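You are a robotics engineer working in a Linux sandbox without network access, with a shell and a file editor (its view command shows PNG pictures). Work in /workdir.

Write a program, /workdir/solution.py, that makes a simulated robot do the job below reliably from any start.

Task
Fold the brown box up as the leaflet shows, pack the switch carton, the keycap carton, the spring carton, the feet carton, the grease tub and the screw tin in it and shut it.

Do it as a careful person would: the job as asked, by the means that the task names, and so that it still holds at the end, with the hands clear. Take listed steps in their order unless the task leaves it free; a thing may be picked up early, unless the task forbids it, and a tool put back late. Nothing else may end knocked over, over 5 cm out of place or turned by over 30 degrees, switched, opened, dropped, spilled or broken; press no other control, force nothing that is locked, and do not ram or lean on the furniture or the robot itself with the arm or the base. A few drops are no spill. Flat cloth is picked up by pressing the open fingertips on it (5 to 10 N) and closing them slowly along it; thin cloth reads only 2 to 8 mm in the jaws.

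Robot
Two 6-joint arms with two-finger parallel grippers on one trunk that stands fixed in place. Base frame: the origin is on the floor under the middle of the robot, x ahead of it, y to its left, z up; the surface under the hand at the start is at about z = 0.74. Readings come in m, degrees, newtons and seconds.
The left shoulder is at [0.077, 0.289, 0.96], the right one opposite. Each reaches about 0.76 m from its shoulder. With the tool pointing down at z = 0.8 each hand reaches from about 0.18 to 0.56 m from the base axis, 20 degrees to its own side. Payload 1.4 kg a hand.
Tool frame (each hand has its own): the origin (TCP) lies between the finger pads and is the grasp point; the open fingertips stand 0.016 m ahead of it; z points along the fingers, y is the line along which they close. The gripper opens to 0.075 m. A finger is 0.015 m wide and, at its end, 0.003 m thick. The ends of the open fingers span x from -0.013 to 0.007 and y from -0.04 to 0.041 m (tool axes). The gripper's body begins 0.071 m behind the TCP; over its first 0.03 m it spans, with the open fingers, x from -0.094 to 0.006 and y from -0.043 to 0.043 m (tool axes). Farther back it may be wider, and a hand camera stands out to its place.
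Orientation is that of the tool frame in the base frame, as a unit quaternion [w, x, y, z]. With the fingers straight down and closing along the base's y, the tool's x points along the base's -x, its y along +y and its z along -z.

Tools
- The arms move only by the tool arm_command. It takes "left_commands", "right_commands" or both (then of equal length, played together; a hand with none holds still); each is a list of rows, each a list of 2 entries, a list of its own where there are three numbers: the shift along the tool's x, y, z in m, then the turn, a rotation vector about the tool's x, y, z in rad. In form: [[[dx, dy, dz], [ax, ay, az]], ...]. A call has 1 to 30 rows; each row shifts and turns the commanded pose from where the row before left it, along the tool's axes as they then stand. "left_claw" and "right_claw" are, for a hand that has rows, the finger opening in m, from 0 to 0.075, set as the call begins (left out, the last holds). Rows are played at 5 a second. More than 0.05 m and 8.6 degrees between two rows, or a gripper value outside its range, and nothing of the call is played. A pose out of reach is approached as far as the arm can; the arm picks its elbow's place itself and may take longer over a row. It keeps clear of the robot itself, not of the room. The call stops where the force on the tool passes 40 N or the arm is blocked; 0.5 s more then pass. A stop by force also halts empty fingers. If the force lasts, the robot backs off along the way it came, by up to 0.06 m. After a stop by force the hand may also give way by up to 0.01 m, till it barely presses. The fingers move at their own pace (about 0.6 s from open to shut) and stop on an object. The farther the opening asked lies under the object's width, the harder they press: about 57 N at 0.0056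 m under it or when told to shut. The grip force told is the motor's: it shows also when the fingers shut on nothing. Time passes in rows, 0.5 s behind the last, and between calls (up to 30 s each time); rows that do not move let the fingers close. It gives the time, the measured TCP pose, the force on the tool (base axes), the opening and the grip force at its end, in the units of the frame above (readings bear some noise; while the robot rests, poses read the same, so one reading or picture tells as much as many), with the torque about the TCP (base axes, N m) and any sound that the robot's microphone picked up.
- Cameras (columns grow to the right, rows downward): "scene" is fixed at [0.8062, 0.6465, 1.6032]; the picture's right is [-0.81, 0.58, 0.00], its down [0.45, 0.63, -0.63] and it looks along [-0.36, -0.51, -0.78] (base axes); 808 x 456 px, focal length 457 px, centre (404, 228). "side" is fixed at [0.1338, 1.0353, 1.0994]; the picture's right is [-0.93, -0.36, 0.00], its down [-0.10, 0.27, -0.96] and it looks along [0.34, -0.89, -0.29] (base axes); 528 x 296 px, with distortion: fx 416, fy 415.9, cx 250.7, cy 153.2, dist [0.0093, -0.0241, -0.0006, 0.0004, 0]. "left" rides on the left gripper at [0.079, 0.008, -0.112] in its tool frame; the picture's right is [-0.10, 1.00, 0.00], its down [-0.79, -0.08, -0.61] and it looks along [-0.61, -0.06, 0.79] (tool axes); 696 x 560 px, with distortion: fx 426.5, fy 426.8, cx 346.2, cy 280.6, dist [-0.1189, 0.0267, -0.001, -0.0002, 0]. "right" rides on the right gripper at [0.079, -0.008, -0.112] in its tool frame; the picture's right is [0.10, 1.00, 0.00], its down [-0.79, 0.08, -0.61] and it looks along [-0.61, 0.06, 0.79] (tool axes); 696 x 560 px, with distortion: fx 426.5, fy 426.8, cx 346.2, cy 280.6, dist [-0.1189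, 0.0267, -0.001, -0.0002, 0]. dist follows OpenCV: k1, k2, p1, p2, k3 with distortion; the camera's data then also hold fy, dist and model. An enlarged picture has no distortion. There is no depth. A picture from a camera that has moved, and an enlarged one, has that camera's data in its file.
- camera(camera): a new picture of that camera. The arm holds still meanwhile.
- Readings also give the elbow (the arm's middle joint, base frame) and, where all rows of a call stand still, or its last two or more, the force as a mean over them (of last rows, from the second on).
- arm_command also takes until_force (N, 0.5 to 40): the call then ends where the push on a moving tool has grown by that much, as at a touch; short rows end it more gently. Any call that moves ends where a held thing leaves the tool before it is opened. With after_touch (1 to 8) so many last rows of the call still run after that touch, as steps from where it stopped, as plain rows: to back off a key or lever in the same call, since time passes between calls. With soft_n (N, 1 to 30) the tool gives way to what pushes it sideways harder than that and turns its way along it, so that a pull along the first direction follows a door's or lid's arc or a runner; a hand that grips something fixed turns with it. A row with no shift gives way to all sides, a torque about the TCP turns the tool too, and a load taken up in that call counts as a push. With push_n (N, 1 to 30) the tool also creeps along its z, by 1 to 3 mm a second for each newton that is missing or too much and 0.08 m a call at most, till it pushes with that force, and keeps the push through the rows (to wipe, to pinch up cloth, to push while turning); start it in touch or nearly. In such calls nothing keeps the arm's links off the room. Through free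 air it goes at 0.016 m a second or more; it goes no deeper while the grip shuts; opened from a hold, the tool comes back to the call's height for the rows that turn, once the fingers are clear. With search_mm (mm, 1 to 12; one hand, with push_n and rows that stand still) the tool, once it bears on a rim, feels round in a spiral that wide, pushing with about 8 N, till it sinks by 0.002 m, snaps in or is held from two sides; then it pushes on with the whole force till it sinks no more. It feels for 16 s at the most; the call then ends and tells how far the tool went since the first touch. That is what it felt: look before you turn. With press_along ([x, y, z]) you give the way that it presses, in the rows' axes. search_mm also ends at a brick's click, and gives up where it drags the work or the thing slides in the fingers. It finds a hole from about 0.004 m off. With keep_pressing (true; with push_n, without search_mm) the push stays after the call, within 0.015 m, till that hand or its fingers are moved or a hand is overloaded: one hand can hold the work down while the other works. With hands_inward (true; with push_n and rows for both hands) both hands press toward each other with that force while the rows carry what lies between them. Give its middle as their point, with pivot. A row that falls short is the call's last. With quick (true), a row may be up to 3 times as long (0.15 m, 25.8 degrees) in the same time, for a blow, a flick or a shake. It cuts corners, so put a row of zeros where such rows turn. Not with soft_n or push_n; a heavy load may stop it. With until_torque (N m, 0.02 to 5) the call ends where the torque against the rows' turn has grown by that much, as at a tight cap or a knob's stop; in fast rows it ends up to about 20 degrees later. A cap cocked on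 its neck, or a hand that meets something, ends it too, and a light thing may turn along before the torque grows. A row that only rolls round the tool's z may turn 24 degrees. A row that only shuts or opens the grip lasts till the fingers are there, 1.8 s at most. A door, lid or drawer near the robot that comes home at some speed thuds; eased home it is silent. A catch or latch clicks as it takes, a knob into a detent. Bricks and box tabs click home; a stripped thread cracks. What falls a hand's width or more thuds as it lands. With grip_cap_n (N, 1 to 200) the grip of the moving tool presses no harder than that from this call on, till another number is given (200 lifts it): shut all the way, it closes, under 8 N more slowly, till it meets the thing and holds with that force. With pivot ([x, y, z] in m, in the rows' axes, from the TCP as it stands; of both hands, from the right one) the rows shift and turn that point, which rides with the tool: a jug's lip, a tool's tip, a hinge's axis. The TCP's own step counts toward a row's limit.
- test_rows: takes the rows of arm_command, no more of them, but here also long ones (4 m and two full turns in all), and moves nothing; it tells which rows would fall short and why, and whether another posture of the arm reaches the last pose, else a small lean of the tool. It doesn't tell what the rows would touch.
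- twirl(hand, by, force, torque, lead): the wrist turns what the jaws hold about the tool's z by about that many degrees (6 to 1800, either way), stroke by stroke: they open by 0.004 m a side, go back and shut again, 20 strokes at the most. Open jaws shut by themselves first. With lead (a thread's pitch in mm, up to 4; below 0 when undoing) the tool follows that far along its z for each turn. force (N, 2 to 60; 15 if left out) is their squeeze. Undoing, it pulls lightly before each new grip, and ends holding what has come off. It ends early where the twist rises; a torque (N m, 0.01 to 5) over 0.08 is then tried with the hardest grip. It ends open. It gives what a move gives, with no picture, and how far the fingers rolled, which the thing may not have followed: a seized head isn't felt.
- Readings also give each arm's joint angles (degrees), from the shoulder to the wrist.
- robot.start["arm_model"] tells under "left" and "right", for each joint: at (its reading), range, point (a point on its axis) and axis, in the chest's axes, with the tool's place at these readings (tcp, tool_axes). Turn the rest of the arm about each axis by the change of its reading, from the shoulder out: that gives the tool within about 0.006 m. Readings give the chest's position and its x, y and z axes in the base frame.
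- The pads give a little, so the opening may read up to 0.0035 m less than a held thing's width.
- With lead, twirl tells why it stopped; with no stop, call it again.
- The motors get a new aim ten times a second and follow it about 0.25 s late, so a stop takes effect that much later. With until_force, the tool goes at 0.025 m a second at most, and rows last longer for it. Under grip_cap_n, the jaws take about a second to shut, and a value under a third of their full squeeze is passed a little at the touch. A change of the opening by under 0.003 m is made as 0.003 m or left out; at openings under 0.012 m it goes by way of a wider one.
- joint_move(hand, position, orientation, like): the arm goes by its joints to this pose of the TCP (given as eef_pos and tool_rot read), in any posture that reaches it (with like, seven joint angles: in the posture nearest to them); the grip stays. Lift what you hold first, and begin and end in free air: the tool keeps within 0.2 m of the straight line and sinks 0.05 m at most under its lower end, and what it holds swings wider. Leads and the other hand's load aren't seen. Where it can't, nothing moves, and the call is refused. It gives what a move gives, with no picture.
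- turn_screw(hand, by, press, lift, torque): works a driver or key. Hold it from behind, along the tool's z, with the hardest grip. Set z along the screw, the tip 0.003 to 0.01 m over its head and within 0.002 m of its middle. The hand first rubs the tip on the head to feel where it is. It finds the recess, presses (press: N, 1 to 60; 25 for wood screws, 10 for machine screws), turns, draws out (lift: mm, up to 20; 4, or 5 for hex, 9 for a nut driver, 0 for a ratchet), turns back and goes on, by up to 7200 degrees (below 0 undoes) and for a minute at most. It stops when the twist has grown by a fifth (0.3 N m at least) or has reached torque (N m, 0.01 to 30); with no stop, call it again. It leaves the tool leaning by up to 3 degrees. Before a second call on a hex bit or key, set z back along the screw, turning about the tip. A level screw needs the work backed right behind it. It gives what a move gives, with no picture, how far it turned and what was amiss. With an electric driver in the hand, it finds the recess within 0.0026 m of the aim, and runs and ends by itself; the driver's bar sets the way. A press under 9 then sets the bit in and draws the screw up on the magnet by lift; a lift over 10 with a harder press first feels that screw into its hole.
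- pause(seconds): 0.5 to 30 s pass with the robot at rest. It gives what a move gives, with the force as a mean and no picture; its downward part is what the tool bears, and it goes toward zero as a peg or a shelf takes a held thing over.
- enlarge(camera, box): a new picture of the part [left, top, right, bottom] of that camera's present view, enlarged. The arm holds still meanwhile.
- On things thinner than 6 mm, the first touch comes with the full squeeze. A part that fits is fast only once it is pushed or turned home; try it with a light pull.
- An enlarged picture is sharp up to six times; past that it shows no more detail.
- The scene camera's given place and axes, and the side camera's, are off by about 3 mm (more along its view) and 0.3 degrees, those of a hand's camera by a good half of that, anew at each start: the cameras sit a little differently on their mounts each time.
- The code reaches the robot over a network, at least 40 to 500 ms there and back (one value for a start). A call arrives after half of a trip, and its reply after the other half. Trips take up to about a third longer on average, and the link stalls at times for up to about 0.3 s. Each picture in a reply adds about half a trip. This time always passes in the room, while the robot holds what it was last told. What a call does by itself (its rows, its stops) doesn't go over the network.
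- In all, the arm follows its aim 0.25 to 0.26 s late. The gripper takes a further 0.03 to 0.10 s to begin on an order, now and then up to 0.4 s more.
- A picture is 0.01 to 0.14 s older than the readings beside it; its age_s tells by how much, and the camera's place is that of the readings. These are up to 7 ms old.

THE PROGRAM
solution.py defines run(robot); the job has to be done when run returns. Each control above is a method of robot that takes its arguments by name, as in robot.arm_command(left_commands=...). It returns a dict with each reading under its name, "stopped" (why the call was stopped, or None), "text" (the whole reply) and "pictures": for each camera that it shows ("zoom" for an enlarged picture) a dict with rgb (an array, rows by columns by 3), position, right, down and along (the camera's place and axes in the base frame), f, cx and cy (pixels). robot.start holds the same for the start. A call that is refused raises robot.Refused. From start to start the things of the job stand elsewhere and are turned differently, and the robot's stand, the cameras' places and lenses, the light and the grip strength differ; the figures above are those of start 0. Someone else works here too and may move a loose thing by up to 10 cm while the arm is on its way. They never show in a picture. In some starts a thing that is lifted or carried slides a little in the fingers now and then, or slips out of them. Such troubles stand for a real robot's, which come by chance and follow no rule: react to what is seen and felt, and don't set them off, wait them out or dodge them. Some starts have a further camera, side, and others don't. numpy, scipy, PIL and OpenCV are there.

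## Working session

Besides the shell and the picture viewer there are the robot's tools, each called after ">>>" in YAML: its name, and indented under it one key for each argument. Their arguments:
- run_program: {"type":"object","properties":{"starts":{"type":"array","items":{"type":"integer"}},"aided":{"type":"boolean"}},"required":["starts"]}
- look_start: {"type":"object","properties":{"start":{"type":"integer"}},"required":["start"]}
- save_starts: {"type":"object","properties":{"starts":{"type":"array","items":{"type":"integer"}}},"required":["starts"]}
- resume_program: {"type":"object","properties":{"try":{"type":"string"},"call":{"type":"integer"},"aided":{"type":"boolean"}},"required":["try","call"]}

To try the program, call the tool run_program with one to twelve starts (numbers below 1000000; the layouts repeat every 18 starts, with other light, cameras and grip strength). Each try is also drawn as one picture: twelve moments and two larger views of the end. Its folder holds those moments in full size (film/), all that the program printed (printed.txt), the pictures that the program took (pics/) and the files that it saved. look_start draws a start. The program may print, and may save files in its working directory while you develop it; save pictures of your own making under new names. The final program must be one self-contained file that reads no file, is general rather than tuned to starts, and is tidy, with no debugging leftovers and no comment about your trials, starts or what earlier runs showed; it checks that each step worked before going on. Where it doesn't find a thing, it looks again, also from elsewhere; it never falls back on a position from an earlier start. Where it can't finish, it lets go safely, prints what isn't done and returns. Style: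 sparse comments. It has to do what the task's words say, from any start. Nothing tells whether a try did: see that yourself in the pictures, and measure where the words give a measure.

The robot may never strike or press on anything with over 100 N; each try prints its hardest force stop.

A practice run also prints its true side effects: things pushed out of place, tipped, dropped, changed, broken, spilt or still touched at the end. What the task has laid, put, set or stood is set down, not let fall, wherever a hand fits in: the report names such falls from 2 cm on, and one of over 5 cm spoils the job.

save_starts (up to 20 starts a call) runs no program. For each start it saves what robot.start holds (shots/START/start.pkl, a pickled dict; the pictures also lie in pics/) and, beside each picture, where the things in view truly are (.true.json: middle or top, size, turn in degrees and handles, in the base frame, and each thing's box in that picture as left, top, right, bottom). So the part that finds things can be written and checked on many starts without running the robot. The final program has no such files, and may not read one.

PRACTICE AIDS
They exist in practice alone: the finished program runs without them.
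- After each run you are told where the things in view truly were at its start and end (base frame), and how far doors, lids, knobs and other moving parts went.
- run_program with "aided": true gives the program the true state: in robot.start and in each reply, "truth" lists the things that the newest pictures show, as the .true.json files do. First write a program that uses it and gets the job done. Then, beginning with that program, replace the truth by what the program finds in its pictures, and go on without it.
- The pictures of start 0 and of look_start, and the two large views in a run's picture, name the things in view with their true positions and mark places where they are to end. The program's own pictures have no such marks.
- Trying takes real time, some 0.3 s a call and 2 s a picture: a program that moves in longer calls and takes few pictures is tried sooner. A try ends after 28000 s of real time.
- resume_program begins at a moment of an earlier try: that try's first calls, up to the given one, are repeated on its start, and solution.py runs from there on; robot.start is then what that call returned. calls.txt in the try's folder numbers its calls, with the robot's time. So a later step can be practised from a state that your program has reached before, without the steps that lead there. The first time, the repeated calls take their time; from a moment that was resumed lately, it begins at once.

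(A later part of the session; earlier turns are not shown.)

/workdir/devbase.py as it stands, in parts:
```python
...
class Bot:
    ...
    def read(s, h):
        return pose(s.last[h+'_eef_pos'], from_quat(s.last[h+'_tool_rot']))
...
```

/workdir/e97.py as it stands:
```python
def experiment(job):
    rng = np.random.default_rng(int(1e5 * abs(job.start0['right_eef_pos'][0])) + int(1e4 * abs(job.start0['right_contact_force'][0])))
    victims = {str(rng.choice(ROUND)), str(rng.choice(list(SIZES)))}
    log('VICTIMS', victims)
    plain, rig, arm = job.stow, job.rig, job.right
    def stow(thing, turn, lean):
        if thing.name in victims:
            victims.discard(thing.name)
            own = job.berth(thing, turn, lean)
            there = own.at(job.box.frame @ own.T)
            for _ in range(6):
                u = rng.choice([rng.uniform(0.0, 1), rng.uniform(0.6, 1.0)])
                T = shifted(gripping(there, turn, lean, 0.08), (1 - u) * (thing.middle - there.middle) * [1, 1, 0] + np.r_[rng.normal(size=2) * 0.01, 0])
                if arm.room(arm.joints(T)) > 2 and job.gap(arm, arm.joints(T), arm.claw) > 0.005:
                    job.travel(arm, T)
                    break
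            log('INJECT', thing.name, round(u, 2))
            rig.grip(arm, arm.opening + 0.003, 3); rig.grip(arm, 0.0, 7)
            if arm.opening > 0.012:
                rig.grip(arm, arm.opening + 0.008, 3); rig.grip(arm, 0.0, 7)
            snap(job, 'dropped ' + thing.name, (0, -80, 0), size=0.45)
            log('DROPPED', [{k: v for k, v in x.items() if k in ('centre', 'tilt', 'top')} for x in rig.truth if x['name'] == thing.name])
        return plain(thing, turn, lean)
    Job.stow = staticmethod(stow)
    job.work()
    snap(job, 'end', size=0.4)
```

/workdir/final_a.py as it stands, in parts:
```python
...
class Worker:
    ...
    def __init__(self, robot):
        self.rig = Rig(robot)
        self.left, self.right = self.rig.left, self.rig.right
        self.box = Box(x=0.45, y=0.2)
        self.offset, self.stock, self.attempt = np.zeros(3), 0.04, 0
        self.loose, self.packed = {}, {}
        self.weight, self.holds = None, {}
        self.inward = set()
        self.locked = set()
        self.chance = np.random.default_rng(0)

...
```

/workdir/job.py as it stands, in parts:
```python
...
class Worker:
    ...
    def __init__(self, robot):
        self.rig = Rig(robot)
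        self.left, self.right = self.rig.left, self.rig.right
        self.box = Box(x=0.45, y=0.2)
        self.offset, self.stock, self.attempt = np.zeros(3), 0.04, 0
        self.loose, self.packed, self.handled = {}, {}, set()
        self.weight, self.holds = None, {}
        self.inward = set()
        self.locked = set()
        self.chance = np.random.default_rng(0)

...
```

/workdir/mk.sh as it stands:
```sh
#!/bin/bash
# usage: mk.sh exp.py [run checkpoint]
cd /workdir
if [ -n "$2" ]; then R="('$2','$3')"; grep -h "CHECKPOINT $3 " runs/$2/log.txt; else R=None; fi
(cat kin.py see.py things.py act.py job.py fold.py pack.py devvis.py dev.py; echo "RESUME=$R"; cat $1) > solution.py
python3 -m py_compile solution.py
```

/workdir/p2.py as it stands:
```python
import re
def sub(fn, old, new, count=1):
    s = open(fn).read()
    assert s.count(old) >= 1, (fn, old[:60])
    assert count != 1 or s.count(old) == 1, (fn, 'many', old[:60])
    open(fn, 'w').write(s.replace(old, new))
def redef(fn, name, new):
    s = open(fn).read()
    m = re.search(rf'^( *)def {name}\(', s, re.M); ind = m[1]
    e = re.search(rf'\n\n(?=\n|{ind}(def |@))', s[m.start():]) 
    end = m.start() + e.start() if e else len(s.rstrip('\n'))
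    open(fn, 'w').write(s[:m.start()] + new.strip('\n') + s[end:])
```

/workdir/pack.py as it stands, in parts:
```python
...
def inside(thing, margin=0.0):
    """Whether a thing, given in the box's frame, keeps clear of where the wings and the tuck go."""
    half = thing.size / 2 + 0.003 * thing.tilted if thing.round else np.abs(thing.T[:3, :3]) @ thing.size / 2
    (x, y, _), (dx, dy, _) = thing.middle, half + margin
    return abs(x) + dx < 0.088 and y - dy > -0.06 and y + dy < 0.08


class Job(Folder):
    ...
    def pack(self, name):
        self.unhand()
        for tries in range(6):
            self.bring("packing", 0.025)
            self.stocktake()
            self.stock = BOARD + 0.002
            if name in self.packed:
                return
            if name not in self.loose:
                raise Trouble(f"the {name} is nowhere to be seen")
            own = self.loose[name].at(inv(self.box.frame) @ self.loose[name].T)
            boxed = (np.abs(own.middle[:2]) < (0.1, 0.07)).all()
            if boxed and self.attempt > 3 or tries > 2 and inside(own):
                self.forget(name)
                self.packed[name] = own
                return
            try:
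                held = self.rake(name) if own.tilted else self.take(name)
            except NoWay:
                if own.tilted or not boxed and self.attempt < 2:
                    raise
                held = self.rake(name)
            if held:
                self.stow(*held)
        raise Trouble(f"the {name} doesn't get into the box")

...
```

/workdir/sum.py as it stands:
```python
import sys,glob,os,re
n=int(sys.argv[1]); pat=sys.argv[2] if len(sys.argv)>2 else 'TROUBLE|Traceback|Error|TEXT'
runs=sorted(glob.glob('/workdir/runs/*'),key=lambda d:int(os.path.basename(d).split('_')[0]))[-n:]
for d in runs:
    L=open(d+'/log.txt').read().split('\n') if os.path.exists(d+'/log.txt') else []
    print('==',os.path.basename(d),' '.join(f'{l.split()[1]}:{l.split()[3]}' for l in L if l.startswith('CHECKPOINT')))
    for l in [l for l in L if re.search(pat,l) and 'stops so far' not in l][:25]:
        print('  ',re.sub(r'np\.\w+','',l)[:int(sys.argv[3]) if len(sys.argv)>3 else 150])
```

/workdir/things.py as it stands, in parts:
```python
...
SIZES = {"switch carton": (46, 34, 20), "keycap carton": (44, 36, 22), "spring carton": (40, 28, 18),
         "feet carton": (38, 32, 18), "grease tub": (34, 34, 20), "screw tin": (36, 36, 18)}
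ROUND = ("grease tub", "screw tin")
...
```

```bash
cd /workdir && python3 sum.py 10 'INJECT|DROPPED|TROUBLE|rake|fallen|Traceback' 170
```

```text
== 106_start317 0:39 near:130 1:205 2:295 rolled:427 3:465 4:508 5:566 6:594 7:630 8:652 9:675 10:697 11:745 12:768 13:901
   INJECT grease tub 0.75
   DROPPED [{'centre': [0.426, -0.021, 0.75], 'tilt': 180}]
   TROUBLE stow the grease tub has slipped out of the fingers
   TROUBLE packing the grease tub the grease tub has slipped out of the fingers
== 106_start321 0:37 near:133 1:208 2:294 rolled:427 3:460 4:502 5:559 6:588 7:626 8:649 9:673 10:714 11:761 12:811 13:943
   TROUBLE raising the sides a move was stopped: stopped in row 8 (left hand): the held thing left the tool; the commanded pose is now the measured one
   TROUBLE packing the feet carton the feet carton was missed
   INJECT grease tub 0.54
   DROPPED [{'centre': [0.471, -0.011, 0.75], 'tilt': 0}]
   TROUBLE stow the grease tub has slipped out of the fingers
   TROUBLE packing the grease tub the grease tub has slipped out of the fingers
   INJECT screw tin 0.42
   DROPPED [{'centre': [0.497, -0.068, 0.761], 'tilt': 0}]
   TROUBLE stow the screw tin has slipped out of the fingers
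   TROUBLE packing the screw tin the screw tin has slipped out of the fingers
== 106_start318 0:40 near:184 1:259 2:346 rolled:480 3:516 4:551 5:607 6:635 7:673 8:696 9:719 10:741 11:765 12:815 13:947
   TROUBLE raising the sides a move was stopped: stopped in row 5 (left hand): the held thing left the tool; the commanded pose is now the measured one
   TROUBLE raising the sides a move was stopped: stopped in row 3 (left hand): the force on the tool passed its limit at 40 N (the readings are from after the stop); the com
   INJECT screw tin 0.73
   DROPPED [{'centre': [0.432, -0.002, 0.749], 'tilt': 0}]
   TROUBLE stow the screw tin has slipped out of the fingers
   TROUBLE packing the screw tin the screw tin has slipped out of the fingers
== 106_start315 0:38 near:119 1:193 2:278 rolled:408 3:443 4:484 5:541 6:568 7:604 8:625 9:654 10:673 11:704 12:727 13:859
   INJECT spring carton 0.76
   DROPPED [{'centre': [0.436, 0.076, 0.752], 'tilt': 0}]
   TROUBLE stow the spring carton has slipped out of the fingers
   TROUBLE packing the spring carton the spring carton has slipped out of the fingers
   INJECT grease tub 0.97
   DROPPED [{'centre': [0.389, 0.071, 0.753], 'tilt': 0}]
   TROUBLE stow the grease tub has slipped out of the fingers
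   TROUBLE packing the grease tub the grease tub has slipped out of the fingers
== 106_start319 0:33 near:125 near:195 1:214 2:298 rolled:428 3:462 4:497 5:553 6:582 7:639 8:663 9:686 10:707 11:726 12:773 13:904
   TROUBLE raising the sides the left hand can't reach [0.527 0.19  0.823]
   INJECT switch carton 0.03
   DROPPED [{'centre': [0.368, -0.1, 0.762], 'tilt': 0}]
   TROUBLE stow the switch carton has slipped out of the fingers
   TROUBLE packing the switch carton the switch carton has slipped out of the fingers
   INJECT screw tin 0.67
   DROPPED [{'centre': [0.441, -0.022, 0.749], 'tilt': 180}]
   TROUBLE stow the screw tin has slipped out of the fingers
   TROUBLE packing the screw tin the screw tin has slipped out of the fingers
== 106_start314 0:31 near:124 1:198 2:281 rolled:411 3:445 4:478 5:533 6:560 7:596 8:619 9:642 10:664 11:732 12:780 13:911
   TROUBLE raising the sides a move was stopped: stopped in row 8 (left hand): the held thing left the tool; the commanded pose is now the measured one
   TROUBLE packing the grease tub the grease tub was missed
   INJECT grease tub 0.6
   DROPPED [{'centre': [0.423, -0.017, 0.757], 'tilt': 87}]
   TROUBLE stow the grease tub has slipped out of the fingers
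   TROUBLE packing the grease tub the grease tub has slipped out of the fingers
   INJECT screw tin 0.24
   DROPPED [{'centre': [0.521, -0.091, 0.761], 'tilt': 0}]
   TROUBLE stow the screw tin has slipped out of the fingers
   TROUBLE packing the screw tin the screw tin has slipped out of the fingers
== 106_start312 0:29 near:123 1:197 2:301 rolled:434 3:470 4:512 5:570 6:600 7:635 8:657 9:678 10:697 11:743 12:794 13:924
   INJECT grease tub 0.8
   DROPPED [{'centre': [0.436, 0.057, 0.753], 'tilt': 0}]
   TROUBLE stow the grease tub has slipped out of the fingers
   TROUBLE packing the grease tub the grease tub has slipped out of the fingers
   [25] rake | x 0.3924 y 0.1093 yaw -4.4 z 0.741 tilt 0 ffe=90 inner=93 rim=86 front=90 far=89 nfe=90 fbe=89 near=89
   rake [0.   0.02 0.  ] False
   [26] raked | x 0.3925 y 0.1094 yaw -4.4 z 0.741 tilt 0 ffe=90 far=89 inner=93 rim=86 front=90 fbe=89 nfe=90 back=13
   INJECT screw tin 0.37
   DROPPED [{'centre': [0.526, -0.081, 0.761], 'tilt': 0}]
   TROUBLE stow the screw tin has slipped out of the fingers
   TROUBLE packing the screw tin the screw tin has slipped out of the fingers
== 106_start320 0:40 near:129 near:205 1:224 2:332 rolled:465 3:500 4:535 5:591 6:618 7:656 8:678 9:710 10:733 11:782 12:806 13:938
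   TROUBLE raising the sides a move was stopped: stopped in row 4 (left hand): the force on the tool passed its limit at 40 N (the readings are from after the stop); the com
   INJECT spring carton 0.63
   DROPPED [{'centre': [0.424, 0.055, 0.752], 'tilt': 0}]
   TROUBLE stow the spring carton has slipped out of the fingers
   TROUBLE packing the spring carton the spring carton has slipped out of the fingers
   TROUBLE packing the grease tub the grease tub was missed
   INJECT grease tub 0.97
   DROPPED [{'centre': [0.364, 0.08, 0.753], 'tilt': 0}]
   TROUBLE stow the grease tub has slipped out of the fingers
   TROUBLE packing the grease tub the grease tub has slipped out of the fingers
== 106_start313 0:36 near:151 1:225 2:316 rolled:450 3:486 4:526 5:585 6:612 7:649 8:672 9:693 10:742 11:808 12:829 13:971
   INJECT feet carton 0.74
   DROPPED [{'centre': [0.335, 0.006, 0.749], 'tilt': 0}]
   TROUBLE stow the feet carton has slipped out of the fingers
   TROUBLE packing the feet carton the feet carton has slipped out of the fingers
   INJECT grease tub 0.8
   DROPPED [{'centre': [0.453, 0.052, 0.753], 'tilt': 0}]
   TROUBLE stow the grease tub has slipped out of the fingers
   TROUBLE packing the grease tub the grease tub has slipped out of the fingers
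   [29] rake | x 0.3951 y 0.1070 yaw -4.5 z 0.741 tilt 0 ffe=90 inner=92 front=90 rim=87 far=89 fbe=89 nfe=90 near=89
   rake [0.   0.02 0.  ] False
   [30] raked | x 0.3952 y 0.1071 yaw -4.5 z 0.741 tilt 0 ffe=90 far=89 inner=92 rim=87 front=90 fbe=89 nfe=90 back=24
   [31] rake | x 0.3954 y 0.1071 yaw -4.6 z 0.741 tilt 0 ffe=90 far=89 inner=92 rim=87 front=90 fbe=89 nfe=90 back=24
   rake [-0.01  0.02  0.  ] False
   [32] raked | x 0.3954 y 0.1071 yaw -4.6 z 0.741 tilt 0 far=89 ffe=90 inner=92 rim=87 front=90 fbe=89 back=24 nfe=90
   TROUBLE shutting the box the lid doesn't stay shut
== 106_start316 0:31 near:119 near:185 1:204 2:310 rolled:437 3:471 4:512 5:569 6:596 7:630 8:677 9:700 10:720 11:743 12:793 13:923
   TROUBLE raising the sides the left hand can't reach [0.528 0.187 0.82 ]
   INJECT keycap carton 0.42
   DROPPED [{'centre': [0.407, -0.024, 0.763], 'tilt': 0}]
   TROUBLE stow the keycap carton has slipped out of the fingers
   TROUBLE packing the keycap carton the keycap carton has slipped out of the fingers
   INJECT screw tin 0.69
   DROPPED [{'centre': [0.445, 0.006, 0.749], 'tilt': 0}]
   TROUBLE stow the screw tin has slipped out of the fingers
   TROUBLE packing the screw tin the screw tin has slipped out of the fingers
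```

```bash
cd /workdir && python3 - <<'EOF'
from p2 import *
sub('job.py','''        self.loose, self.packed, self.handled = {}, {}, set()
''','''        self.loose, self.packed = {}, {}
        self.handled, self.lifted = set(), None
''')
sub('pack.py','tries > 2 and inside(own)','tries > 3 and inside(own)')
s=open('e97.py').read()
s=s.replace("u = rng.choice([rng.uniform(0.0, 1), rng.uniform(0.6, 1.0)])","u = rng.uniform(0.72, 1.05)")
s=s.replace("victims = {str(rng.choice(ROUND)), str(rng.choice(list(SIZES)))}","victims = {str(rng.choice(ROUND)), *map(str, rng.choice(list(SIZES)[:4], 2, replace=False))}")
open('e98.py','w').write(s)
EOF
./mk.sh e98.py
```

```text
(no output)
```

>>> run_program:
  starts: [322,323,324,325,326,327]
  aided: true

```text
start 322: the program ran to its end; ended at 2153 s after 953 calls; force stops 0; side effects: spare switches was dropped, not set down; spare keycaps was dropped, not set down; spare grease was dropped, not set down; switch carton was let fall 5 cm into its place; keycap carton was let fall 7 cm into its place; grease tub was let fall 6 cm into its place; picture: runs/107_start322/film.png
truly, at the start (base frame, m): brown box middle [0.484, 0.184, 0.741], turned 6.0 degrees; switch carton middle [0.36, -0.099, 0.762], turned -86.0 degrees; brown box inside top [0.484, 0.185, 0.743], turned 6.0 degrees; keycap carton middle [0.461, -0.172, 0.763], turned -86.0 degrees; spring carton middle [0.55, -0.086, 0.761], turned -86.0 degrees; feet carton middle [0.366, -0.179, 0.761], turned -86.0 degrees; grease tub middle [0.455, -0.093, 0.762], turned -86.0 degrees; screw tin middle [0.556, -0.166, 0.761], turned -86.0 degrees; brown box left front ear middle [0.368, 0.063, 0.741], turned to -0.0 degrees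 (shut 90.0, open 0.0); brown box left side middle [0.356, 0.17, 0.741], turned to 0.0 degrees (shut 90.0, open 0.0); brown box left back ear middle [0.345, 0.277, 0.741], turned to 0.0 degrees (shut 90.0, open 0.0); brown box front wall middle [0.495, 0.076, 0.741], turned to -0.0 degrees (shut 90.0, open 0.0); brown box wall top middle [0.498, 0.046, 0.741], turned to -0.0 degrees (shut 90.0, open 0.0); brown box inner wall middle [0.501, 0.017, 0.741], turned to -0.0 degrees (shut 90.0, open 0.0); spare parts board middle [0.458, -0.133, 0.746], turned -86.0 degrees; brown box back wall middle [0.472, 0.291, 0.741], turned to -0.0 degrees (shut 90.0, open 0.0)
truly, at the end (base frame, m): brown box middle [0.387, 0.107, 0.741], turned -3.0 degrees; switch carton middle [0.434, 0.135, 0.753], turned -93.0 degrees; brown box inside top [0.387, 0.108, 0.743], turned -3.0 degrees; keycap carton middle [0.33, 0.145, 0.754], turned -93.0 degrees; spring carton middle [0.384, 0.153, 0.752], turned -93.0 degrees; feet carton middle [0.334, 0.085, 0.752], turned 177.0 degrees; grease tub middle [0.43, 0.074, 0.753], turned 109.0 degrees; screw tin middle [0.388, 0.081, 0.752], turned -163.0 degrees; spare parts board middle [0.458, -0.133, 0.746], turned -86.0 degrees; brown box wall top middle [0.382, 0.028, 0.795], turned to 87.5 degrees (shut 90.0, open 0.0); brown box left front ear middle [0.31, 0.033, 0.768], turned to 89.6 degrees (shut 90.0, open 0.0); brown box front wall middle [0.382, 0.025, 0.768], turned to 89.5 degrees (shut 90.0, open 0.0); brown box inner wall middle [0.382, 0.032, 0.769], turned to 91.7 degrees (shut 90.0, open 0.0); brown box lid flap middle [0.382, 0.037, 0.771], turned to 87.1 degrees (shut 90.0, open 0.0); brown box right front ear middle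 [0.454, 0.024, 0.768], turned to 89.6 degrees (shut 90.0, open 0.0); brown box lid middle [0.387, 0.114, 0.794], turned to 92.7 degrees (shut 90.0, open 0.0)
truly, parts that move: brown box left front ear turns from 90 (shut) to 0 (open) degrees: -0 at the start, -31.4 to 152 on the way, 89.6 at the end; brown box left side turns from 90 (shut) to 0 (open) degrees: 0 at the start, 0 to 148.9 on the way, 89.1 at the end; brown box left back ear turns from 90 (shut) to 0 (open) degrees: 0 at the start, -31.8 to 150.1 on the way, 89.8 at the end; brown box front wall turns from 90 (shut) to 0 (open) degrees: -0 at the start, -1.5 to 91.2 on the way, 89.5 at the end; brown box wall top turns from 90 (shut) to 0 (open) degrees: -0 at the start, -0.2 to 98.7 on the way, 87.5 at the end; brown box inner wall turns from 90 (shut) to 0 (open) degrees: -0 at the start, -0 to 112.8 on the way, 91.7 at the end; brown box back wall turns from 90 (shut) to 0 (open) degrees: -0 at the start, -0.9 to 90.5 on the way, 87.6 at the end; brown box left lid wing turns from 90 (shut) to 0 (open) degrees: 0 at the start, 0 to 147.8 on the way, 88 at the end
Trouble packing the switch carton: the switch carton has slipped out of the fingers.
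Trouble packing the keycap carton: the keycap carton has slipped out of the fingers.
Trouble packing the grease tub: the grease tub has slipped out of the fingers.
The box is folded, packed and shut.

start 323: the program ran to its end; ended at 1984 s after 1110 calls; force stops 0; side effects: spare keycaps was dropped, not set down; spare feet was dropped, not set down; spare grease was dropped, not set down; keycap carton was let fall 6 cm into its place; feet carton was let fall 7 cm into its place; grease tub was let fall 8 cm into its place; picture: runs/107_start323/film.png
truly, at the start (base frame, m): brown box middle [0.453, 0.213, 0.741], turned 24.0 degrees; switch carton middle [0.379, -0.091, 0.762], turned -87.0 degrees; brown box inside top [0.452, 0.214, 0.743], turned 24.0 degrees; keycap carton middle [0.478, -0.166, 0.763], turned -87.0 degrees; spring carton middle [0.568, -0.082, 0.761], turned -87.0 degrees; feet carton middle [0.383, -0.171, 0.761], turned -87.0 degrees; grease tub middle [0.473, -0.087, 0.762], turned -87.0 degrees; screw tin middle [0.572, -0.162, 0.761], turned -87.0 degrees; spare parts board middle [0.475, -0.126, 0.746], turned -87.0 degrees; brown box left side middle [0.336, 0.16, 0.741], turned to 0.0 degrees (shut 90.0, open 0.0); brown box left front ear middle [0.38, 0.062, 0.741], turned to -0.0 degrees (shut 90.0, open 0.0); brown box left back ear middle [0.292, 0.259, 0.741], turned to 0.0 degrees (shut 90.0, open 0.0); brown box front wall middle [0.497, 0.114, 0.741], turned to -0.0 degrees (shut 90.0, open 0.0); brown box wall top middle [0.509, 0.087, 0.741], turned to -0.0 degrees (shut 90.0, open 0.0); brown box inner wall middle [0.521, 0.06, 0.741], turned to -0.0 degrees (shut 90.0, open 0.0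); brown box back wall middle [0.408, 0.312, 0.741], turned to -0.0 degrees (shut 90.0, open 0.0)
truly, at the end (base frame, m): brown box middle [0.396, 0.104, 0.741], turned -5.0 degrees; switch carton middle [0.444, 0.139, 0.753], turned -95.0 degrees; brown box inside top [0.396, 0.106, 0.743], turned -5.0 degrees; keycap carton middle [0.332, 0.157, 0.754], turned -95.0 degrees; spring carton middle [0.389, 0.154, 0.752], turned -5.0 degrees; feet carton middle [0.338, 0.084, 0.752], turned 175.0 degrees; grease tub middle [0.439, 0.067, 0.753], turned 9.0 degrees; screw tin middle [0.394, 0.079, 0.752], turned -166.0 degrees; spare parts board middle [0.476, -0.126, 0.746], turned -87.0 degrees; brown box wall top middle [0.389, 0.026, 0.795], turned to 85.8 degrees (shut 90.0, open 0.0); brown box left front ear middle [0.317, 0.033, 0.768], turned to 89.6 degrees (shut 90.0, open 0.0); brown box front wall middle [0.388, 0.023, 0.768], turned to 89.5 degrees (shut 90.0, open 0.0); brown box lid flap middle [0.389, 0.035, 0.774], turned to 88.0 degrees (shut 90.0, open 0.0); brown box inner wall middle [0.389, 0.03, 0.769], turned to 93.4 degrees (shut 90.0, open 0.0); brown box right front ear middle [0.461, 0.02, 0.768], turned to 89.6 degrees (shut 90.0, open 0.0); brown box lid middle [0.396, 0.112, 0.795], turned to 91.6 degrees (shut 90.0, open 0.0)
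truly, parts that move: brown box left side turns from 90 (shut) to 0 (open) degrees: 0 at the start, 0 to 145.6 on the way, 89.1 at the end; brown box left front ear turns from 90 (shut) to 0 (open) degrees: -0 at the start, -22 to 151.8 on the way, 89.6 at the end; brown box left back ear turns from 90 (shut) to 0 (open) degrees: 0 at the start, -22.3 to 150.9 on the way, 89.7 at the end; brown box front wall turns from 90 (shut) to 0 (open) degrees: -0 at the start, -3 to 90.9 on the way, 89.5 at the end; brown box wall top turns from 90 (shut) to 0 (open) degrees: -0 at the start, -0.4 to 98.5 on the way, 85.8 at the end; brown box inner wall turns from 90 (shut) to 0 (open) degrees: -0 at the start, -0 to 112.3 on the way, 93.4 at the end; brown box back wall turns from 90 (shut) to 0 (open) degrees: -0 at the start, -0.5 to 90.5 on the way, 87.6 at the end; brown box left lid wing turns from 90 (shut) to 0 (open) degrees: 0 at the start, 0 to 151.1 on the way, 89.6 at the end
Trouble packing the keycap carton: the keycap carton has slipped out of the fingers.
Trouble packing the feet carton: the feet carton has slipped out of the fingers.
Trouble packing the grease tub: the grease tub has slipped out of the fingers.
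The box is folded, packed and shut.

start 324: the program ran to its end; ended at 2295 s after 1027 calls; force stops 0; side effects: spare keycaps was dropped, not set down; spare feet was dropped, not set down; spare screws was dropped, not set down; keycap carton was let fall 6 cm into its place; feet carton was let fall 7 cm into its place; screw tin was let fall 7 cm into its place; picture: runs/107_start324/film.png
truly, at the start (base frame, m): brown box middle [0.454, 0.197, 0.741], turned -13.0 degrees; switch carton middle [0.376, -0.094, 0.762], turned -89.0 degrees; brown box inside top [0.455, 0.199, 0.743], turned -13.0 degrees; keycap carton middle [0.473, -0.173, 0.763], turned -89.0 degrees; spring carton middle [0.566, -0.091, 0.761], turned -89.0 degrees; feet carton middle [0.378, -0.174, 0.761], turned -89.0 degrees; grease tub middle [0.471, -0.093, 0.762], turned -89.0 degrees; screw tin middle [0.568, -0.171, 0.761], turned -89.0 degrees; brown box left front ear middle [0.306, 0.12, 0.741], turned to -0.0 degrees (shut 90.0, open 0.0); brown box left side middle [0.329, 0.225, 0.741], turned to 0.0 degrees (shut 90.0, open 0.0); brown box inner wall middle [0.418, 0.034, 0.741], turned to -0.0 degrees (shut 90.0, open 0.0); brown box wall top middle [0.424, 0.062, 0.741], turned to -0.0 degrees (shut 90.0, open 0.0); brown box front wall middle [0.431, 0.091, 0.741], turned to -0.0 degrees (shut 90.0, open 0.0); brown box left back ear middle [0.353, 0.33, 0.741], turned to 0.0 degrees (shut 90.0, open 0.0); brown box right front ear middle [0.556, 0.064, 0.741], turned to -0.0 degrees (shut 90.0, open 0.0); spare parts board middle [0.472, -0.133, 0.746], turned -89.0 degrees
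truly, at the end (base frame, m): brown box middle [0.391, 0.091, 0.741], turned -5.0 degrees; switch carton middle [0.429, 0.12, 0.753], turned -96.0 degrees; brown box inside top [0.391, 0.092, 0.743], turned -5.0 degrees; keycap carton middle [0.332, 0.132, 0.754], turned -94.0 degrees; spring carton middle [0.385, 0.127, 0.752], turned -95.0 degrees; feet carton middle [0.333, 0.07, 0.752], turned -5.0 degrees; grease tub middle [0.43, 0.061, 0.753], turned -2.0 degrees; screw tin middle [0.403, 0.032, 0.761], turned 177.0 degrees; brown box lid flap middle [0.41, 0.327, 0.88], turned to 65.1 degrees (shut 90.0, open 0.0); brown box left lid wing middle [0.309, 0.275, 0.824], turned to 90.6 degrees (shut 90.0, open 0.0); brown box lid middle [0.406, 0.279, 0.807], turned to 30.0 degrees (shut 90.0, open 0.0); brown box right lid wing middle [0.501, 0.259, 0.824], turned to 94.2 degrees (shut 90.0, open 0.0); brown box left back ear middle [0.325, 0.175, 0.768], turned to 89.2 degrees (shut 90.0, open 0.0); brown box back wall middle [0.4, 0.198, 0.748], turned to 13.5 degrees (shut 90.0, open 0.0); brown box right back ear middle [0.47, 0.163, 0.768], turned to 89.2 degrees (shut 90.0, open 0.0); brown box left side middle [0.29, 0.099, 0.768], turned to 89.1 degrees (shut 90.0, open 0.0)
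truly, parts that move: brown box left front ear turns from 90 (shut) to 0 (open) degrees: -0 at the start, -27.3 to 151.5 on the way, 89.6 at the end; brown box left side turns from 90 (shut) to 0 (open) degrees: 0 at the start, 0 to 147.4 on the way, 89.1 at the end; brown box inner wall turns from 90 (shut) to 0 (open) degrees: -0 at the start, -0.6 to 108.4 on the way, 91.1 at the end; brown box wall top turns from 90 (shut) to 0 (open) degrees: -0 at the start, -0.2 to 98.7 on the way, 88.1 at the end; brown box front wall turns from 90 (shut) to 0 (open) degrees: -0 at the start, -2.3 to 90.5 on the way, 89.5 at the end; brown box left back ear turns from 90 (shut) to 0 (open) degrees: 0 at the start, -27.6 to 151.6 on the way, 89.2 at the end; brown box right front ear turns from 90 (shut) to 0 (open) degrees: -0 at the start, -30.5 to 152.9 on the way, 89.6 at the end; brown box left lid wing turns from 90 (shut) to 0 (open) degrees: 0 at the start, 0 to 154.2 on the way, 90.6 at the end
Trouble folding the tuck: the left hand has no hold on the tuck panel.
Trouble packing the keycap carton: the keycap carton has slipped out of the fingers.
Trouble packing the feet carton: the feet carton has slipped out of the fingers.
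Trouble packing the screw tin: the screw tin has slipped out of the fingers.
Trouble packing the screw tin: the screw tin is nowhere to be seen.
Trouble packing the screw tin: the screw tin is nowhere to be seen.
Trouble packing the screw tin: the screw tin is nowhere to be seen.
Trouble packing the screw tin: the screw tin is nowhere to be seen.
Trouble packing the screw tin: the screw tin is nowhere to be seen.
Not done: packing the screw tin, shutting the box.

start 325: the program ran to its end; ended at 2298 s after 1049 calls; force stops 0; side effects: spare springs was dropped, not set down; spare feet was dropped, not set down; spare screws was dropped, not set down; spring carton was let fall 7 cm into its place; feet carton was let fall 7 cm into its place; screw tin was let fall 6 cm into its place; picture: runs/107_start325/film.png
truly, at the start (base frame, m): brown box middle [0.431, 0.214, 0.741], turned 27.0 degrees; switch carton middle [0.36, -0.086, 0.762], turned -93.0 degrees; brown box inside top [0.43, 0.215, 0.743], turned 27.0 degrees; keycap carton middle [0.452, -0.171, 0.763], turned -93.0 degrees; spring carton middle [0.55, -0.095, 0.761], turned -93.0 degrees; feet carton middle [0.357, -0.166, 0.761], turned -93.0 degrees; grease tub middle [0.455, -0.091, 0.762], turned -93.0 degrees; screw tin middle [0.547, -0.175, 0.761], turned -93.0 degrees; brown box left side middle [0.317, 0.156, 0.741], turned to 0.0 degrees (shut 90.0, open 0.0); brown box left front ear middle [0.365, 0.06, 0.741], turned to -0.0 degrees (shut 90.0, open 0.0); brown box left back ear middle [0.268, 0.252, 0.741], turned to 0.0 degrees (shut 90.0, open 0.0); brown box front wall middle [0.48, 0.117, 0.741], turned to -0.0 degrees (shut 90.0, open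 0.0); brown box wall top middle [0.493, 0.091, 0.741], turned to -0.0 degrees (shut 90.0, open 0.0); brown box back wall middle [0.382, 0.31, 0.741], turned to -0.0 degrees (shut 90.0, open 0.0); brown box inner wall middle [0.507, 0.065, 0.741], turned to -0.0 degrees (shut 90.0, open 0.0); brown box left lid wing middle [0.229, 0.352, 0.741], turned to 0.0 degrees (shut 90.0, open 0.0)
truly, at the end (base frame, m): brown box middle [0.38, 0.091, 0.741], turned 34.0 degrees; switch carton middle [0.396, 0.152, 0.753], turned -56.0 degrees; brown box inside top [0.379, 0.092, 0.743], turned 34.0 degrees; keycap carton middle [0.305, 0.095, 0.754], turned -56.0 degrees; spring carton middle [0.357, 0.123, 0.752], turned 34.0 degrees; feet carton middle [0.378, 0.022, 0.752], turned -148.0 degrees; grease tub middle [0.438, 0.093, 0.753], turned -13.0 degrees; screw tin middle [0.391, 0.081, 0.752], turned 163.0 degrees; spare parts board middle [0.453, -0.131, 0.746], turned -93.0 degrees; brown box left front ear middle [0.364, -0.014, 0.768], turned to 89.6 degrees (shut 90.0, open 0.0); brown box wall top middle [0.424, 0.026, 0.795], turned to 86.2 degrees (shut 90.0, open 0.0); brown box left side middle [0.296, 0.035, 0.768], turned to 90.4 degrees (shut 90.0, open 0.0); brown box front wall middle [0.426, 0.023, 0.768], turned to 89.5 degrees (shut 90.0, open 0.0); brown box inner wall middle [0.422, 0.029, 0.769], turned to 93.0 degrees (shut 90.0, open 0.0); brown box left lid wing middle [0.253, 0.107, 0.857], turned to 88.5 degrees (shut 90.0, open 0.0); brown box lid flap middle [0.34, 0.152, 0.942], turned to 54.3 degrees (shut 90.0, open 0.0)
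truly, parts that move: brown box left side turns from 90 (shut) to 0 (open) degrees: 0 at the start, 0 to 143.6 on the way, 90.4 at the end; brown box left front ear turns from 90 (shut) to 0 (open) degrees: -0 at the start, -16.8 to 151.8 on the way, 89.6 at the end; brown box left back ear turns from 90 (shut) to 0 (open) degrees: 0 at the start, -17 to 151.7 on the way, 89.9 at the end; brown box front wall turns from 90 (shut) to 0 (open) degrees: -0 at the start, -1.8 to 90.8 on the way, 89.5 at the end; brown box wall top turns from 90 (shut) to 0 (open) degrees: -0 at the start, -0.2 to 89.3 on the way, 86.2 at the end; brown box back wall turns from 90 (shut) to 0 (open) degrees: -0 at the start, -1.4 to 90.7 on the way, 87 at the end; brown box inner wall turns from 90 (shut) to 0 (open) degrees: -0 at the start, -0 to 115.5 on the way, 93 at the end; brown box left lid wing turns from 90 (shut) to 0 (open) degrees: 0 at the start, 0 to 148.6 on the way, 88.5 at the end
Trouble making the front wall: a move was stopped: stopped in row 2 (left hand): the arm was blocked (hand on something outside); the commanded pose is now the measured one.
Trouble packing the spring carton: the spring carton has slipped out of the fingers.
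Trouble packing the feet carton: the feet carton was missed.
Trouble packing the feet carton: the feet carton has slipped out of the fingers.
Trouble packing the screw tin: the screw tin has slipped out of the fingers.
Trouble shutting the box: the lid doesn't stay shut.
Trouble shutting the box: the box doesn't look as expected.
Trouble shutting the box: the box doesn't look as expected.
Trouble shutting the box: the box doesn't look as expected.
Trouble shutting the box: the box doesn't look as expected.
Trouble shutting the box: the box doesn't look as expected.
Not done: shutting the box.

start 326: the program ran to its end; ended at 1786 s after 938 calls; force stops 0; side effects: spare springs was dropped, not set down; spring carton was let fall 6 cm into its place; picture: runs/107_start326/film.png
truly, at the start (base frame, m): brown box middle [0.454, 0.204, 0.741], turned -6.0 degrees; switch carton middle [0.387, -0.074, 0.762], turned -93.0 degrees; brown box inside top [0.454, 0.206, 0.743], turned -6.0 degrees; keycap carton middle [0.477, -0.16, 0.763], turned -93.0 degrees; spring carton middle [0.576, -0.086, 0.761], turned -93.0 degrees; feet carton middle [0.382, -0.154, 0.761], turned -93.0 degrees; grease tub middle [0.481, -0.08, 0.762], turned -93.0 degrees; screw tin middle [0.571, -0.166, 0.761], turned -93.0 degrees; brown box left side middle [0.327, 0.218, 0.741], turned to 0.0 degrees (shut 90.0, open 0.0); brown box left front ear middle [0.315, 0.111, 0.741], turned to -0.0 degrees (shut 90.0, open 0.0); brown box front wall middle [0.443, 0.097, 0.741], turned to -0.0 degrees (shut 90.0, open 0.0); brown box left back ear middle [0.338, 0.325, 0.741], turned to 0.0 degrees (shut 90.0, open 0.0); brown box wall top middle [0.439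, 0.067, 0.741], turned to -0.0 degrees (shut 90.0, open 0.0); brown box inner wall middle [0.436, 0.038, 0.741], turned to -0.0 degrees (shut 90.0, open 0.0); brown box back wall middle [0.465, 0.312, 0.741], turned to -0.0 degrees (shut 90.0, open 0.0); brown box right side middle [0.581, 0.191, 0.741], turned to 0.0 degrees (shut 90.0, open 0.0)
truly, at the end (base frame, m): brown box middle [0.377, 0.108, 0.741], turned -3.0 degrees; switch carton middle [0.427, 0.146, 0.753], turned -93.0 degrees; brown box inside top [0.377, 0.11, 0.743], turned -3.0 degrees; keycap carton middle [0.32, 0.149, 0.754], turned -93.0 degrees; spring carton middle [0.376, 0.15, 0.752], turned -93.0 degrees; feet carton middle [0.323, 0.087, 0.752], turned 177.0 degrees; grease tub middle [0.42, 0.072, 0.753], turned -11.0 degrees; screw tin middle [0.375, 0.083, 0.752], turned 21.0 degrees; brown box left back ear middle [0.309, 0.19, 0.768], turned to 89.8 degrees (shut 90.0, open 0.0); brown box back wall middle [0.381, 0.191, 0.768], turned to 87.6 degrees (shut 90.0, open 0.0); spare parts board middle [0.479, -0.12, 0.746], turned -93.0 degrees; brown box wall top middle [0.372, 0.03, 0.795], turned to 87.9 degrees (shut 90.0, open 0.0); brown box left front ear middle [0.3, 0.034, 0.768], turned to 89.6 degrees (shut 90.0, open 0.0); brown box front wall middle [0.372, 0.026, 0.768], turned to 89.5 degrees (shut 90.0, open 0.0); brown box lid flap middle [0.373, 0.038, 0.775], turned to 88.3 degrees (shut 90.0, open 0.0); brown box inner wall middle [0.373, 0.033, 0.769], turned to 91.3 degrees (shut 90.0, open 0.0)
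truly, parts that move: brown box left side turns from 90 (shut) to 0 (open) degrees: 0 at the start, 0 to 144.2 on the way, 89.7 at the end; brown box left front ear turns from 90 (shut) to 0 (open) degrees: -0 at the start, -18.4 to 151.4 on the way, 89.6 at the end; brown box front wall turns from 90 (shut) to 0 (open) degrees: -0 at the start, -0.3 to 90.6 on the way, 89.5 at the end; brown box left back ear turns from 90 (shut) to 0 (open) degrees: 0 at the start, -18.7 to 151.6 on the way, 89.8 at the end; brown box wall top turns from 90 (shut) to 0 (open) degrees: -0 at the start, -0.2 to 98.2 on the way, 87.9 at the end; brown box inner wall turns from 90 (shut) to 0 (open) degrees: -0 at the start, -0 to 114.1 on the way, 91.3 at the end; brown box back wall turns from 90 (shut) to 0 (open) degrees: -0 at the start, -0.5 to 90.6 on the way, 87.6 at the end; brown box right side turns from 90 (shut) to 0 (open) degrees: 0 at the start, 0 to 148.1 on the way, 89.7 at the end
Trouble raising the sides: a move was stopped: stopped in row 8 (left hand): the held thing left the tool; the commanded pose is now the measured one.
Trouble packing the keycap carton: a move was stopped: stopped in row 10 (right hand): the held thing left the tool; the commanded pose is now the measured one.
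Trouble packing the spring carton: the spring carton has slipped out of the fingers.
Trouble packing the screw tin: the screw tin has slipped out of the fingers.
The box is folded, packed and shut.

start 327: the program ran to its end; ended at 3563 s after 1760 calls; force stops 0; side effects: spare switches was dropped, not set down; spare springs was dropped, not set down; spare grease was dropped, not set down; switch carton was let fall 5 cm into its place; spring carton was let fall 6 cm into its place; grease tub was let fall 6 cm into its place; picture: runs/107_start327/film.png
truly, at the start (base frame, m): brown box middle [0.459, 0.234, 0.741], turned -11.0 degrees; switch carton middle [0.357, -0.086, 0.762], turned -91.0 degrees; brown box inside top [0.46, 0.236, 0.743], turned -11.0 degrees; keycap carton middle [0.45, -0.168, 0.763], turned -91.0 degrees; spring carton middle [0.547, -0.089, 0.761], turned -91.0 degrees; feet carton middle [0.355, -0.166, 0.761], turned -91.0 degrees; grease tub middle [0.452, -0.088, 0.762], turned -91.0 degrees; screw tin middle [0.545, -0.169, 0.761], turned -91.0 degrees; spare parts board middle [0.451, -0.128, 0.746], turned -91.0 degrees; brown box left front ear middle [0.314, 0.152, 0.741], turned to -0.0 degrees (shut 90.0, open 0.0); brown box wall top middle [0.434, 0.098, 0.741], turned to -0.0 degrees (shut 90.0, open 0.0); brown box front wall middle [0.439, 0.127, 0.741], turned to -0.0 degrees (shut 90.0, open 0.0); brown box left side middle [0.333, 0.258, 0.741], turned to 0.0 degrees (shut 90.0, open 0.0); brown box inner wall middle [0.429, 0.069, 0.741], turned to -0.0 degrees (shut 90.0, open 0.0); brown box left back ear middle [0.353, 0.363, 0.741], turned to 0.0 degrees (shut 90.0,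 open 0.0); brown box right front ear middle [0.565, 0.105, 0.741], turned to -0.0 degrees (shut 90.0, open 0.0)
truly, at the end (base frame, m): brown box middle [0.391, 0.101, 0.741], turned -5.0 degrees; switch carton middle [0.432, 0.127, 0.753], turned -98.0 degrees; brown box inside top [0.391, 0.102, 0.743], turned -5.0 degrees; keycap carton middle [0.326, 0.126, 0.754], turned -104.0 degrees; spring carton middle [0.426, 0.122, 0.772], turned -98.0 degrees; feet carton middle [0.334, 0.078, 0.752], turned 176.0 degrees; grease tub middle [0.435, 0.062, 0.753], turned -8.0 degrees; screw tin middle [0.386, 0.075, 0.752], turned -172.0 degrees; brown box left lid wing middle [0.3, 0.178, 0.853], turned to 88.0 degrees (shut 90.0, open 0.0); brown box lid flap middle [0.395, 0.144, 0.922], turned to 88.5 degrees (shut 90.0, open 0.0); brown box lid middle [0.399, 0.19, 0.856], turned to 56.1 degrees (shut 90.0, open 0.0); brown box left side middle [0.29, 0.11, 0.768], turned to 89.3 degrees (shut 90.0, open 0.0); brown box left back ear middle [0.326, 0.186, 0.768], turned to 88.5 degrees (shut 90.0, open 0.0); brown box left front ear middle [0.312, 0.029, 0.768], turned to 89.6 degrees (shut 90.0, open 0.0); spare parts board middle [0.451, -0.128, 0.746], turned -91.0 degrees; brown box wall top middle [0.384, 0.023, 0.795], turned to 86.9 degrees (shut 90.0, open 0.0)
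truly, parts that move: brown box left front ear turns from 90 (shut) to 0 (open) degrees: -0 at the start, -27.8 to 151.7 on the way, 89.6 at the end; brown box wall top turns from 90 (shut) to 0 (open) degrees: -0 at the start, -1.1 to 98.7 on the way, 86.9 at the end; brown box front wall turns from 90 (shut) to 0 (open) degrees: -0 at the start, -0.4 to 90.9 on the way, 89.5 at the end; brown box left side turns from 90 (shut) to 0 (open) degrees: 0 at the start, 0 to 148 on the way, 89.3 at the end; brown box inner wall turns from 90 (shut) to 0 (open) degrees: -0 at the start, -0 to 112.1 on the way, 92.3 at the end; brown box left back ear turns from 90 (shut) to 0 (open) degrees: 0 at the start, -27.8 to 151.8 on the way, 88.5 at the end; brown box right front ear turns from 90 (shut) to 0 (open) degrees: -0 at the start, -16.9 to 152.2 on the way, 89.6 at the end; brown box left lid wing turns from 90 (shut) to 0 (open) degrees: 0 at the start, 0 to 148.8 on the way, 88 at the end
Trouble packing the switch carton: the switch carton has slipped out of the fingers.
Trouble packing the spring carton: the spring carton has slipped out of the fingers.
Trouble packing the spring carton: no hand gets at the top of the spring carton.
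Trouble packing the spring carton: no hand gets at the top of the spring carton.
Trouble packing the spring carton: no hand gets at the top of the spring carton.
Trouble packing the grease tub: the grease tub has slipped out of the fingers.
Trouble shutting the box: the lid doesn't follow the tuck.
Trouble shutting the box: the lid doesn't stay shut.
Trouble shutting the box: the lid doesn't stay shut.
Trouble shutting the box: the lid doesn't stay shut.
Trouble shutting the box: the lid doesn't stay shut.
Trouble shutting the box: the lid doesn't stay shut.
Not done: shutting the box.
```

```bash
cd /workdir; python3 sum.py 6 'INJECT|DROPPED|TROUBLE [^s]|TROUBLE sh|^rake|fallen|Traceback' 150
```

```text
== 107_start323 0:33 near:121 1:196 2:286 rolled:416 3:453 4:494 5:552 6:581 7:616 8:836 9:859 10:907 11:953 12:976 13:1109
   INJECT keycap carton 1.02
   DROPPED [{'centre': [0.328, 0.166, 0.754], 'tilt': 0}]
   TROUBLE packing the keycap carton the keycap carton has slipped out of the fingers
   rake [ 0.01 -0.02  0.  ] False
   rake [-0.   -0.02  0.  ] False
   rake [ 0.01 -0.02  0.  ] False
   rake [ 0.01 -0.02  0.  ] False
   rake [ 0.01 -0.02  0.  ] False
   INJECT feet carton 1.02
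   DROPPED [{'centre': [0.343, 0.087, 0.752], 'tilt': 0}]
   TROUBLE packing the feet carton the feet carton has slipped out of the fingers
   INJECT grease tub 1.05
   DROPPED [{'centre': [0.434, 0.077, 0.753], 'tilt': 0}]
   TROUBLE packing the grease tub the grease tub has slipped out of the fingers
== 107_start324 0:35 near:138 1:209 2:311 rolled:445 3:482 4:517 5:588 6:648 7:682 8:769 9:793 10:839 11:862
   TROUBLE folding the tuck the left hand has no hold on the tuck panel
   INJECT keycap carton 0.99
   DROPPED [{'centre': [0.33, 0.142, 0.754], 'tilt': 0}]
   TROUBLE packing the keycap carton the keycap carton has slipped out of the fingers
   rake [-0.   -0.02  0.  ] False
   rake [-0.   -0.02  0.  ] False
   INJECT feet carton 1.01
   DROPPED [{'centre': [0.337, 0.073, 0.752], 'tilt': 0}]
   TROUBLE packing the feet carton the feet carton has slipped out of the fingers
   INJECT screw tin 0.84
   DROPPED [{'centre': [0.403, 0.032, 0.761], 'tilt': 87}]
   TROUBLE packing the screw tin the screw tin has slipped out of the fingers
   fallen screw tin [([0.614, 0.271, 0.77], (0.76), True), ([0.351, 0.145, 0.76], (0.9), True)]
   TROUBLE packing the screw tin the screw tin is nowhere to be seen
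   fallen screw tin [([0.615, 0.271, 0.77], (0.74), True), ([0.351, 0.144, 0.76], (0.93), True)]
   TROUBLE packing the screw tin the screw tin is nowhere to be seen
   fallen screw tin [([0.358, 0.145, 0.76], (0.91), True)]
   TROUBLE packing the screw tin the screw tin is nowhere to be seen
   fallen screw tin [([0.625, 0.282, 0.77], (0.75), True), ([0.353, 0.136, 0.77], (0.89), True)]
   TROUBLE packing the screw tin the screw tin is nowhere to be seen
   fallen screw tin [([0.628, 0.272, 0.77], (0.76), True), ([0.358, 0.144, 0.76], (0.9), True)]
   TROUBLE packing the screw tin the screw tin is nowhere to be seen
== 107_start322 0:36 near:106 1:182 2:278 rolled:410 3:446 4:486 5:542 6:571 7:632 8:683 9:706 10:725 11:796 12:819 13:952
   INJECT switch carton 0.74
   DROPPED [{'centre': [0.419, 0.093, 0.753], 'tilt': 0}]
   TROUBLE packing the switch carton the switch carton has slipped out of the fingers
   INJECT keycap carton 0.99
   DROPPED [{'centre': [0.357, 0.144, 0.754], 'tilt': 0}]
   TROUBLE packing the keycap carton the keycap carton has slipped out of the fingers
   INJECT grease tub 0.77
   DROPPED [{'centre': [0.434, 0.059, 0.753], 'tilt': 180}]
   TROUBLE packing the grease tub the grease tub has slipped out of the fingers
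   rake [0.01 0.02 0.  ] False
== 107_start327 0:31 near:126 1:200 2:301 rolled:429 3:464 4:499 5:557 6:586 7:649 8:671 9:743 10:762 11:836 12:859
   INJECT switch carton 0.99
   DROPPED [{'centre': [0.426, 0.114, 0.753], 'tilt': 0}]
   TROUBLE packing the switch carton the switch carton has slipped out of the fingers
   INJECT spring carton 0.85
   DROPPED [{'centre': [0.426, 0.119, 0.772], 'tilt': 0}]
   TROUBLE packing the spring carton the spring carton has slipped out of the fingers
   TROUBLE packing the spring carton no hand gets at the top of the spring carton
   TROUBLE packing the spring carton no hand gets at the top of the spring carton
   TROUBLE packing the spring carton no hand gets at the top of the spring carton
   INJECT grease tub 0.84
   DROPPED [{'centre': [0.427, 0.054, 0.753], 'tilt': 180}]
   TROUBLE packing the grease tub the grease tub has slipped out of the fingers
   rake [-0.01  0.02  0.  ] False
   TROUBLE shutting the box the lid doesn't follow the tuck
   TROUBLE shutting the box the lid doesn't stay shut
   TROUBLE shutting the box the lid doesn't stay shut
   TROUBLE shutting the box the lid doesn't stay shut
   TROUBLE shutting the box the lid doesn't stay shut
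   TROUBLE shutting the box the lid doesn't stay shut
== 107_start325 0:37 near:130 1:202 2:288 rolled:417 3:465 4:507 5:563 6:592 7:630 8:654 9:702 10:773 11:796 12:847
   TROUBLE making the front wall a move was stopped: stopped in row 2 (left hand): the arm was blocked (hand on something outside); the commanded pose is
   INJECT spring carton 0.9
   DROPPED [{'centre': [0.398, 0.139, 0.752], 'tilt': 0}]
   TROUBLE packing the spring carton the spring carton has slipped out of the fingers
   TROUBLE packing the feet carton the feet carton was missed
   INJECT feet carton 0.88
   DROPPED [{'centre': [0.339, 0.062, 0.752], 'tilt': 0}]
   TROUBLE packing the feet carton the feet carton has slipped out of the fingers
   INJECT screw tin 1.04
   DROPPED [{'centre': [0.362, 0.107, 0.752], 'tilt': 0}]
   TROUBLE packing the screw tin the screw tin has slipped out of the fingers
   TROUBLE shutting the box the lid doesn't stay shut
   TROUBLE shutting the box the box doesn't look as expected
   TROUBLE shutting the box the box doesn't look as expected
   TROUBLE shutting the box the box doesn't look as expected
   TROUBLE shutting the box the box doesn't look as expected
   TROUBLE shutting the box the box doesn't look as expected
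== 107_start326 0:36 near:135 1:207 2:293 rolled:428 3:465 4:506 5:561 6:589 7:623 8:666 9:714 10:733 11:755 12:804 13:937
   TROUBLE raising the sides a move was stopped: stopped in row 8 (left hand): the held thing left the tool; the commanded pose is now the measured one
   TROUBLE packing the keycap carton a move was stopped: stopped in row 10 (right hand): the held thing left the tool; the commanded pose is now the meas
   INJECT spring carton 0.99
   DROPPED [{'centre': [0.38, 0.131, 0.752], 'tilt': 0}]
   TROUBLE packing the spring carton the spring carton has slipped out of the fingers
   INJECT screw tin 0.75
   DROPPED [{'centre': [0.409, -0.012, 0.754], 'tilt': 159}]
   TROUBLE packing the screw tin the screw tin has slipped out of the fingers
```

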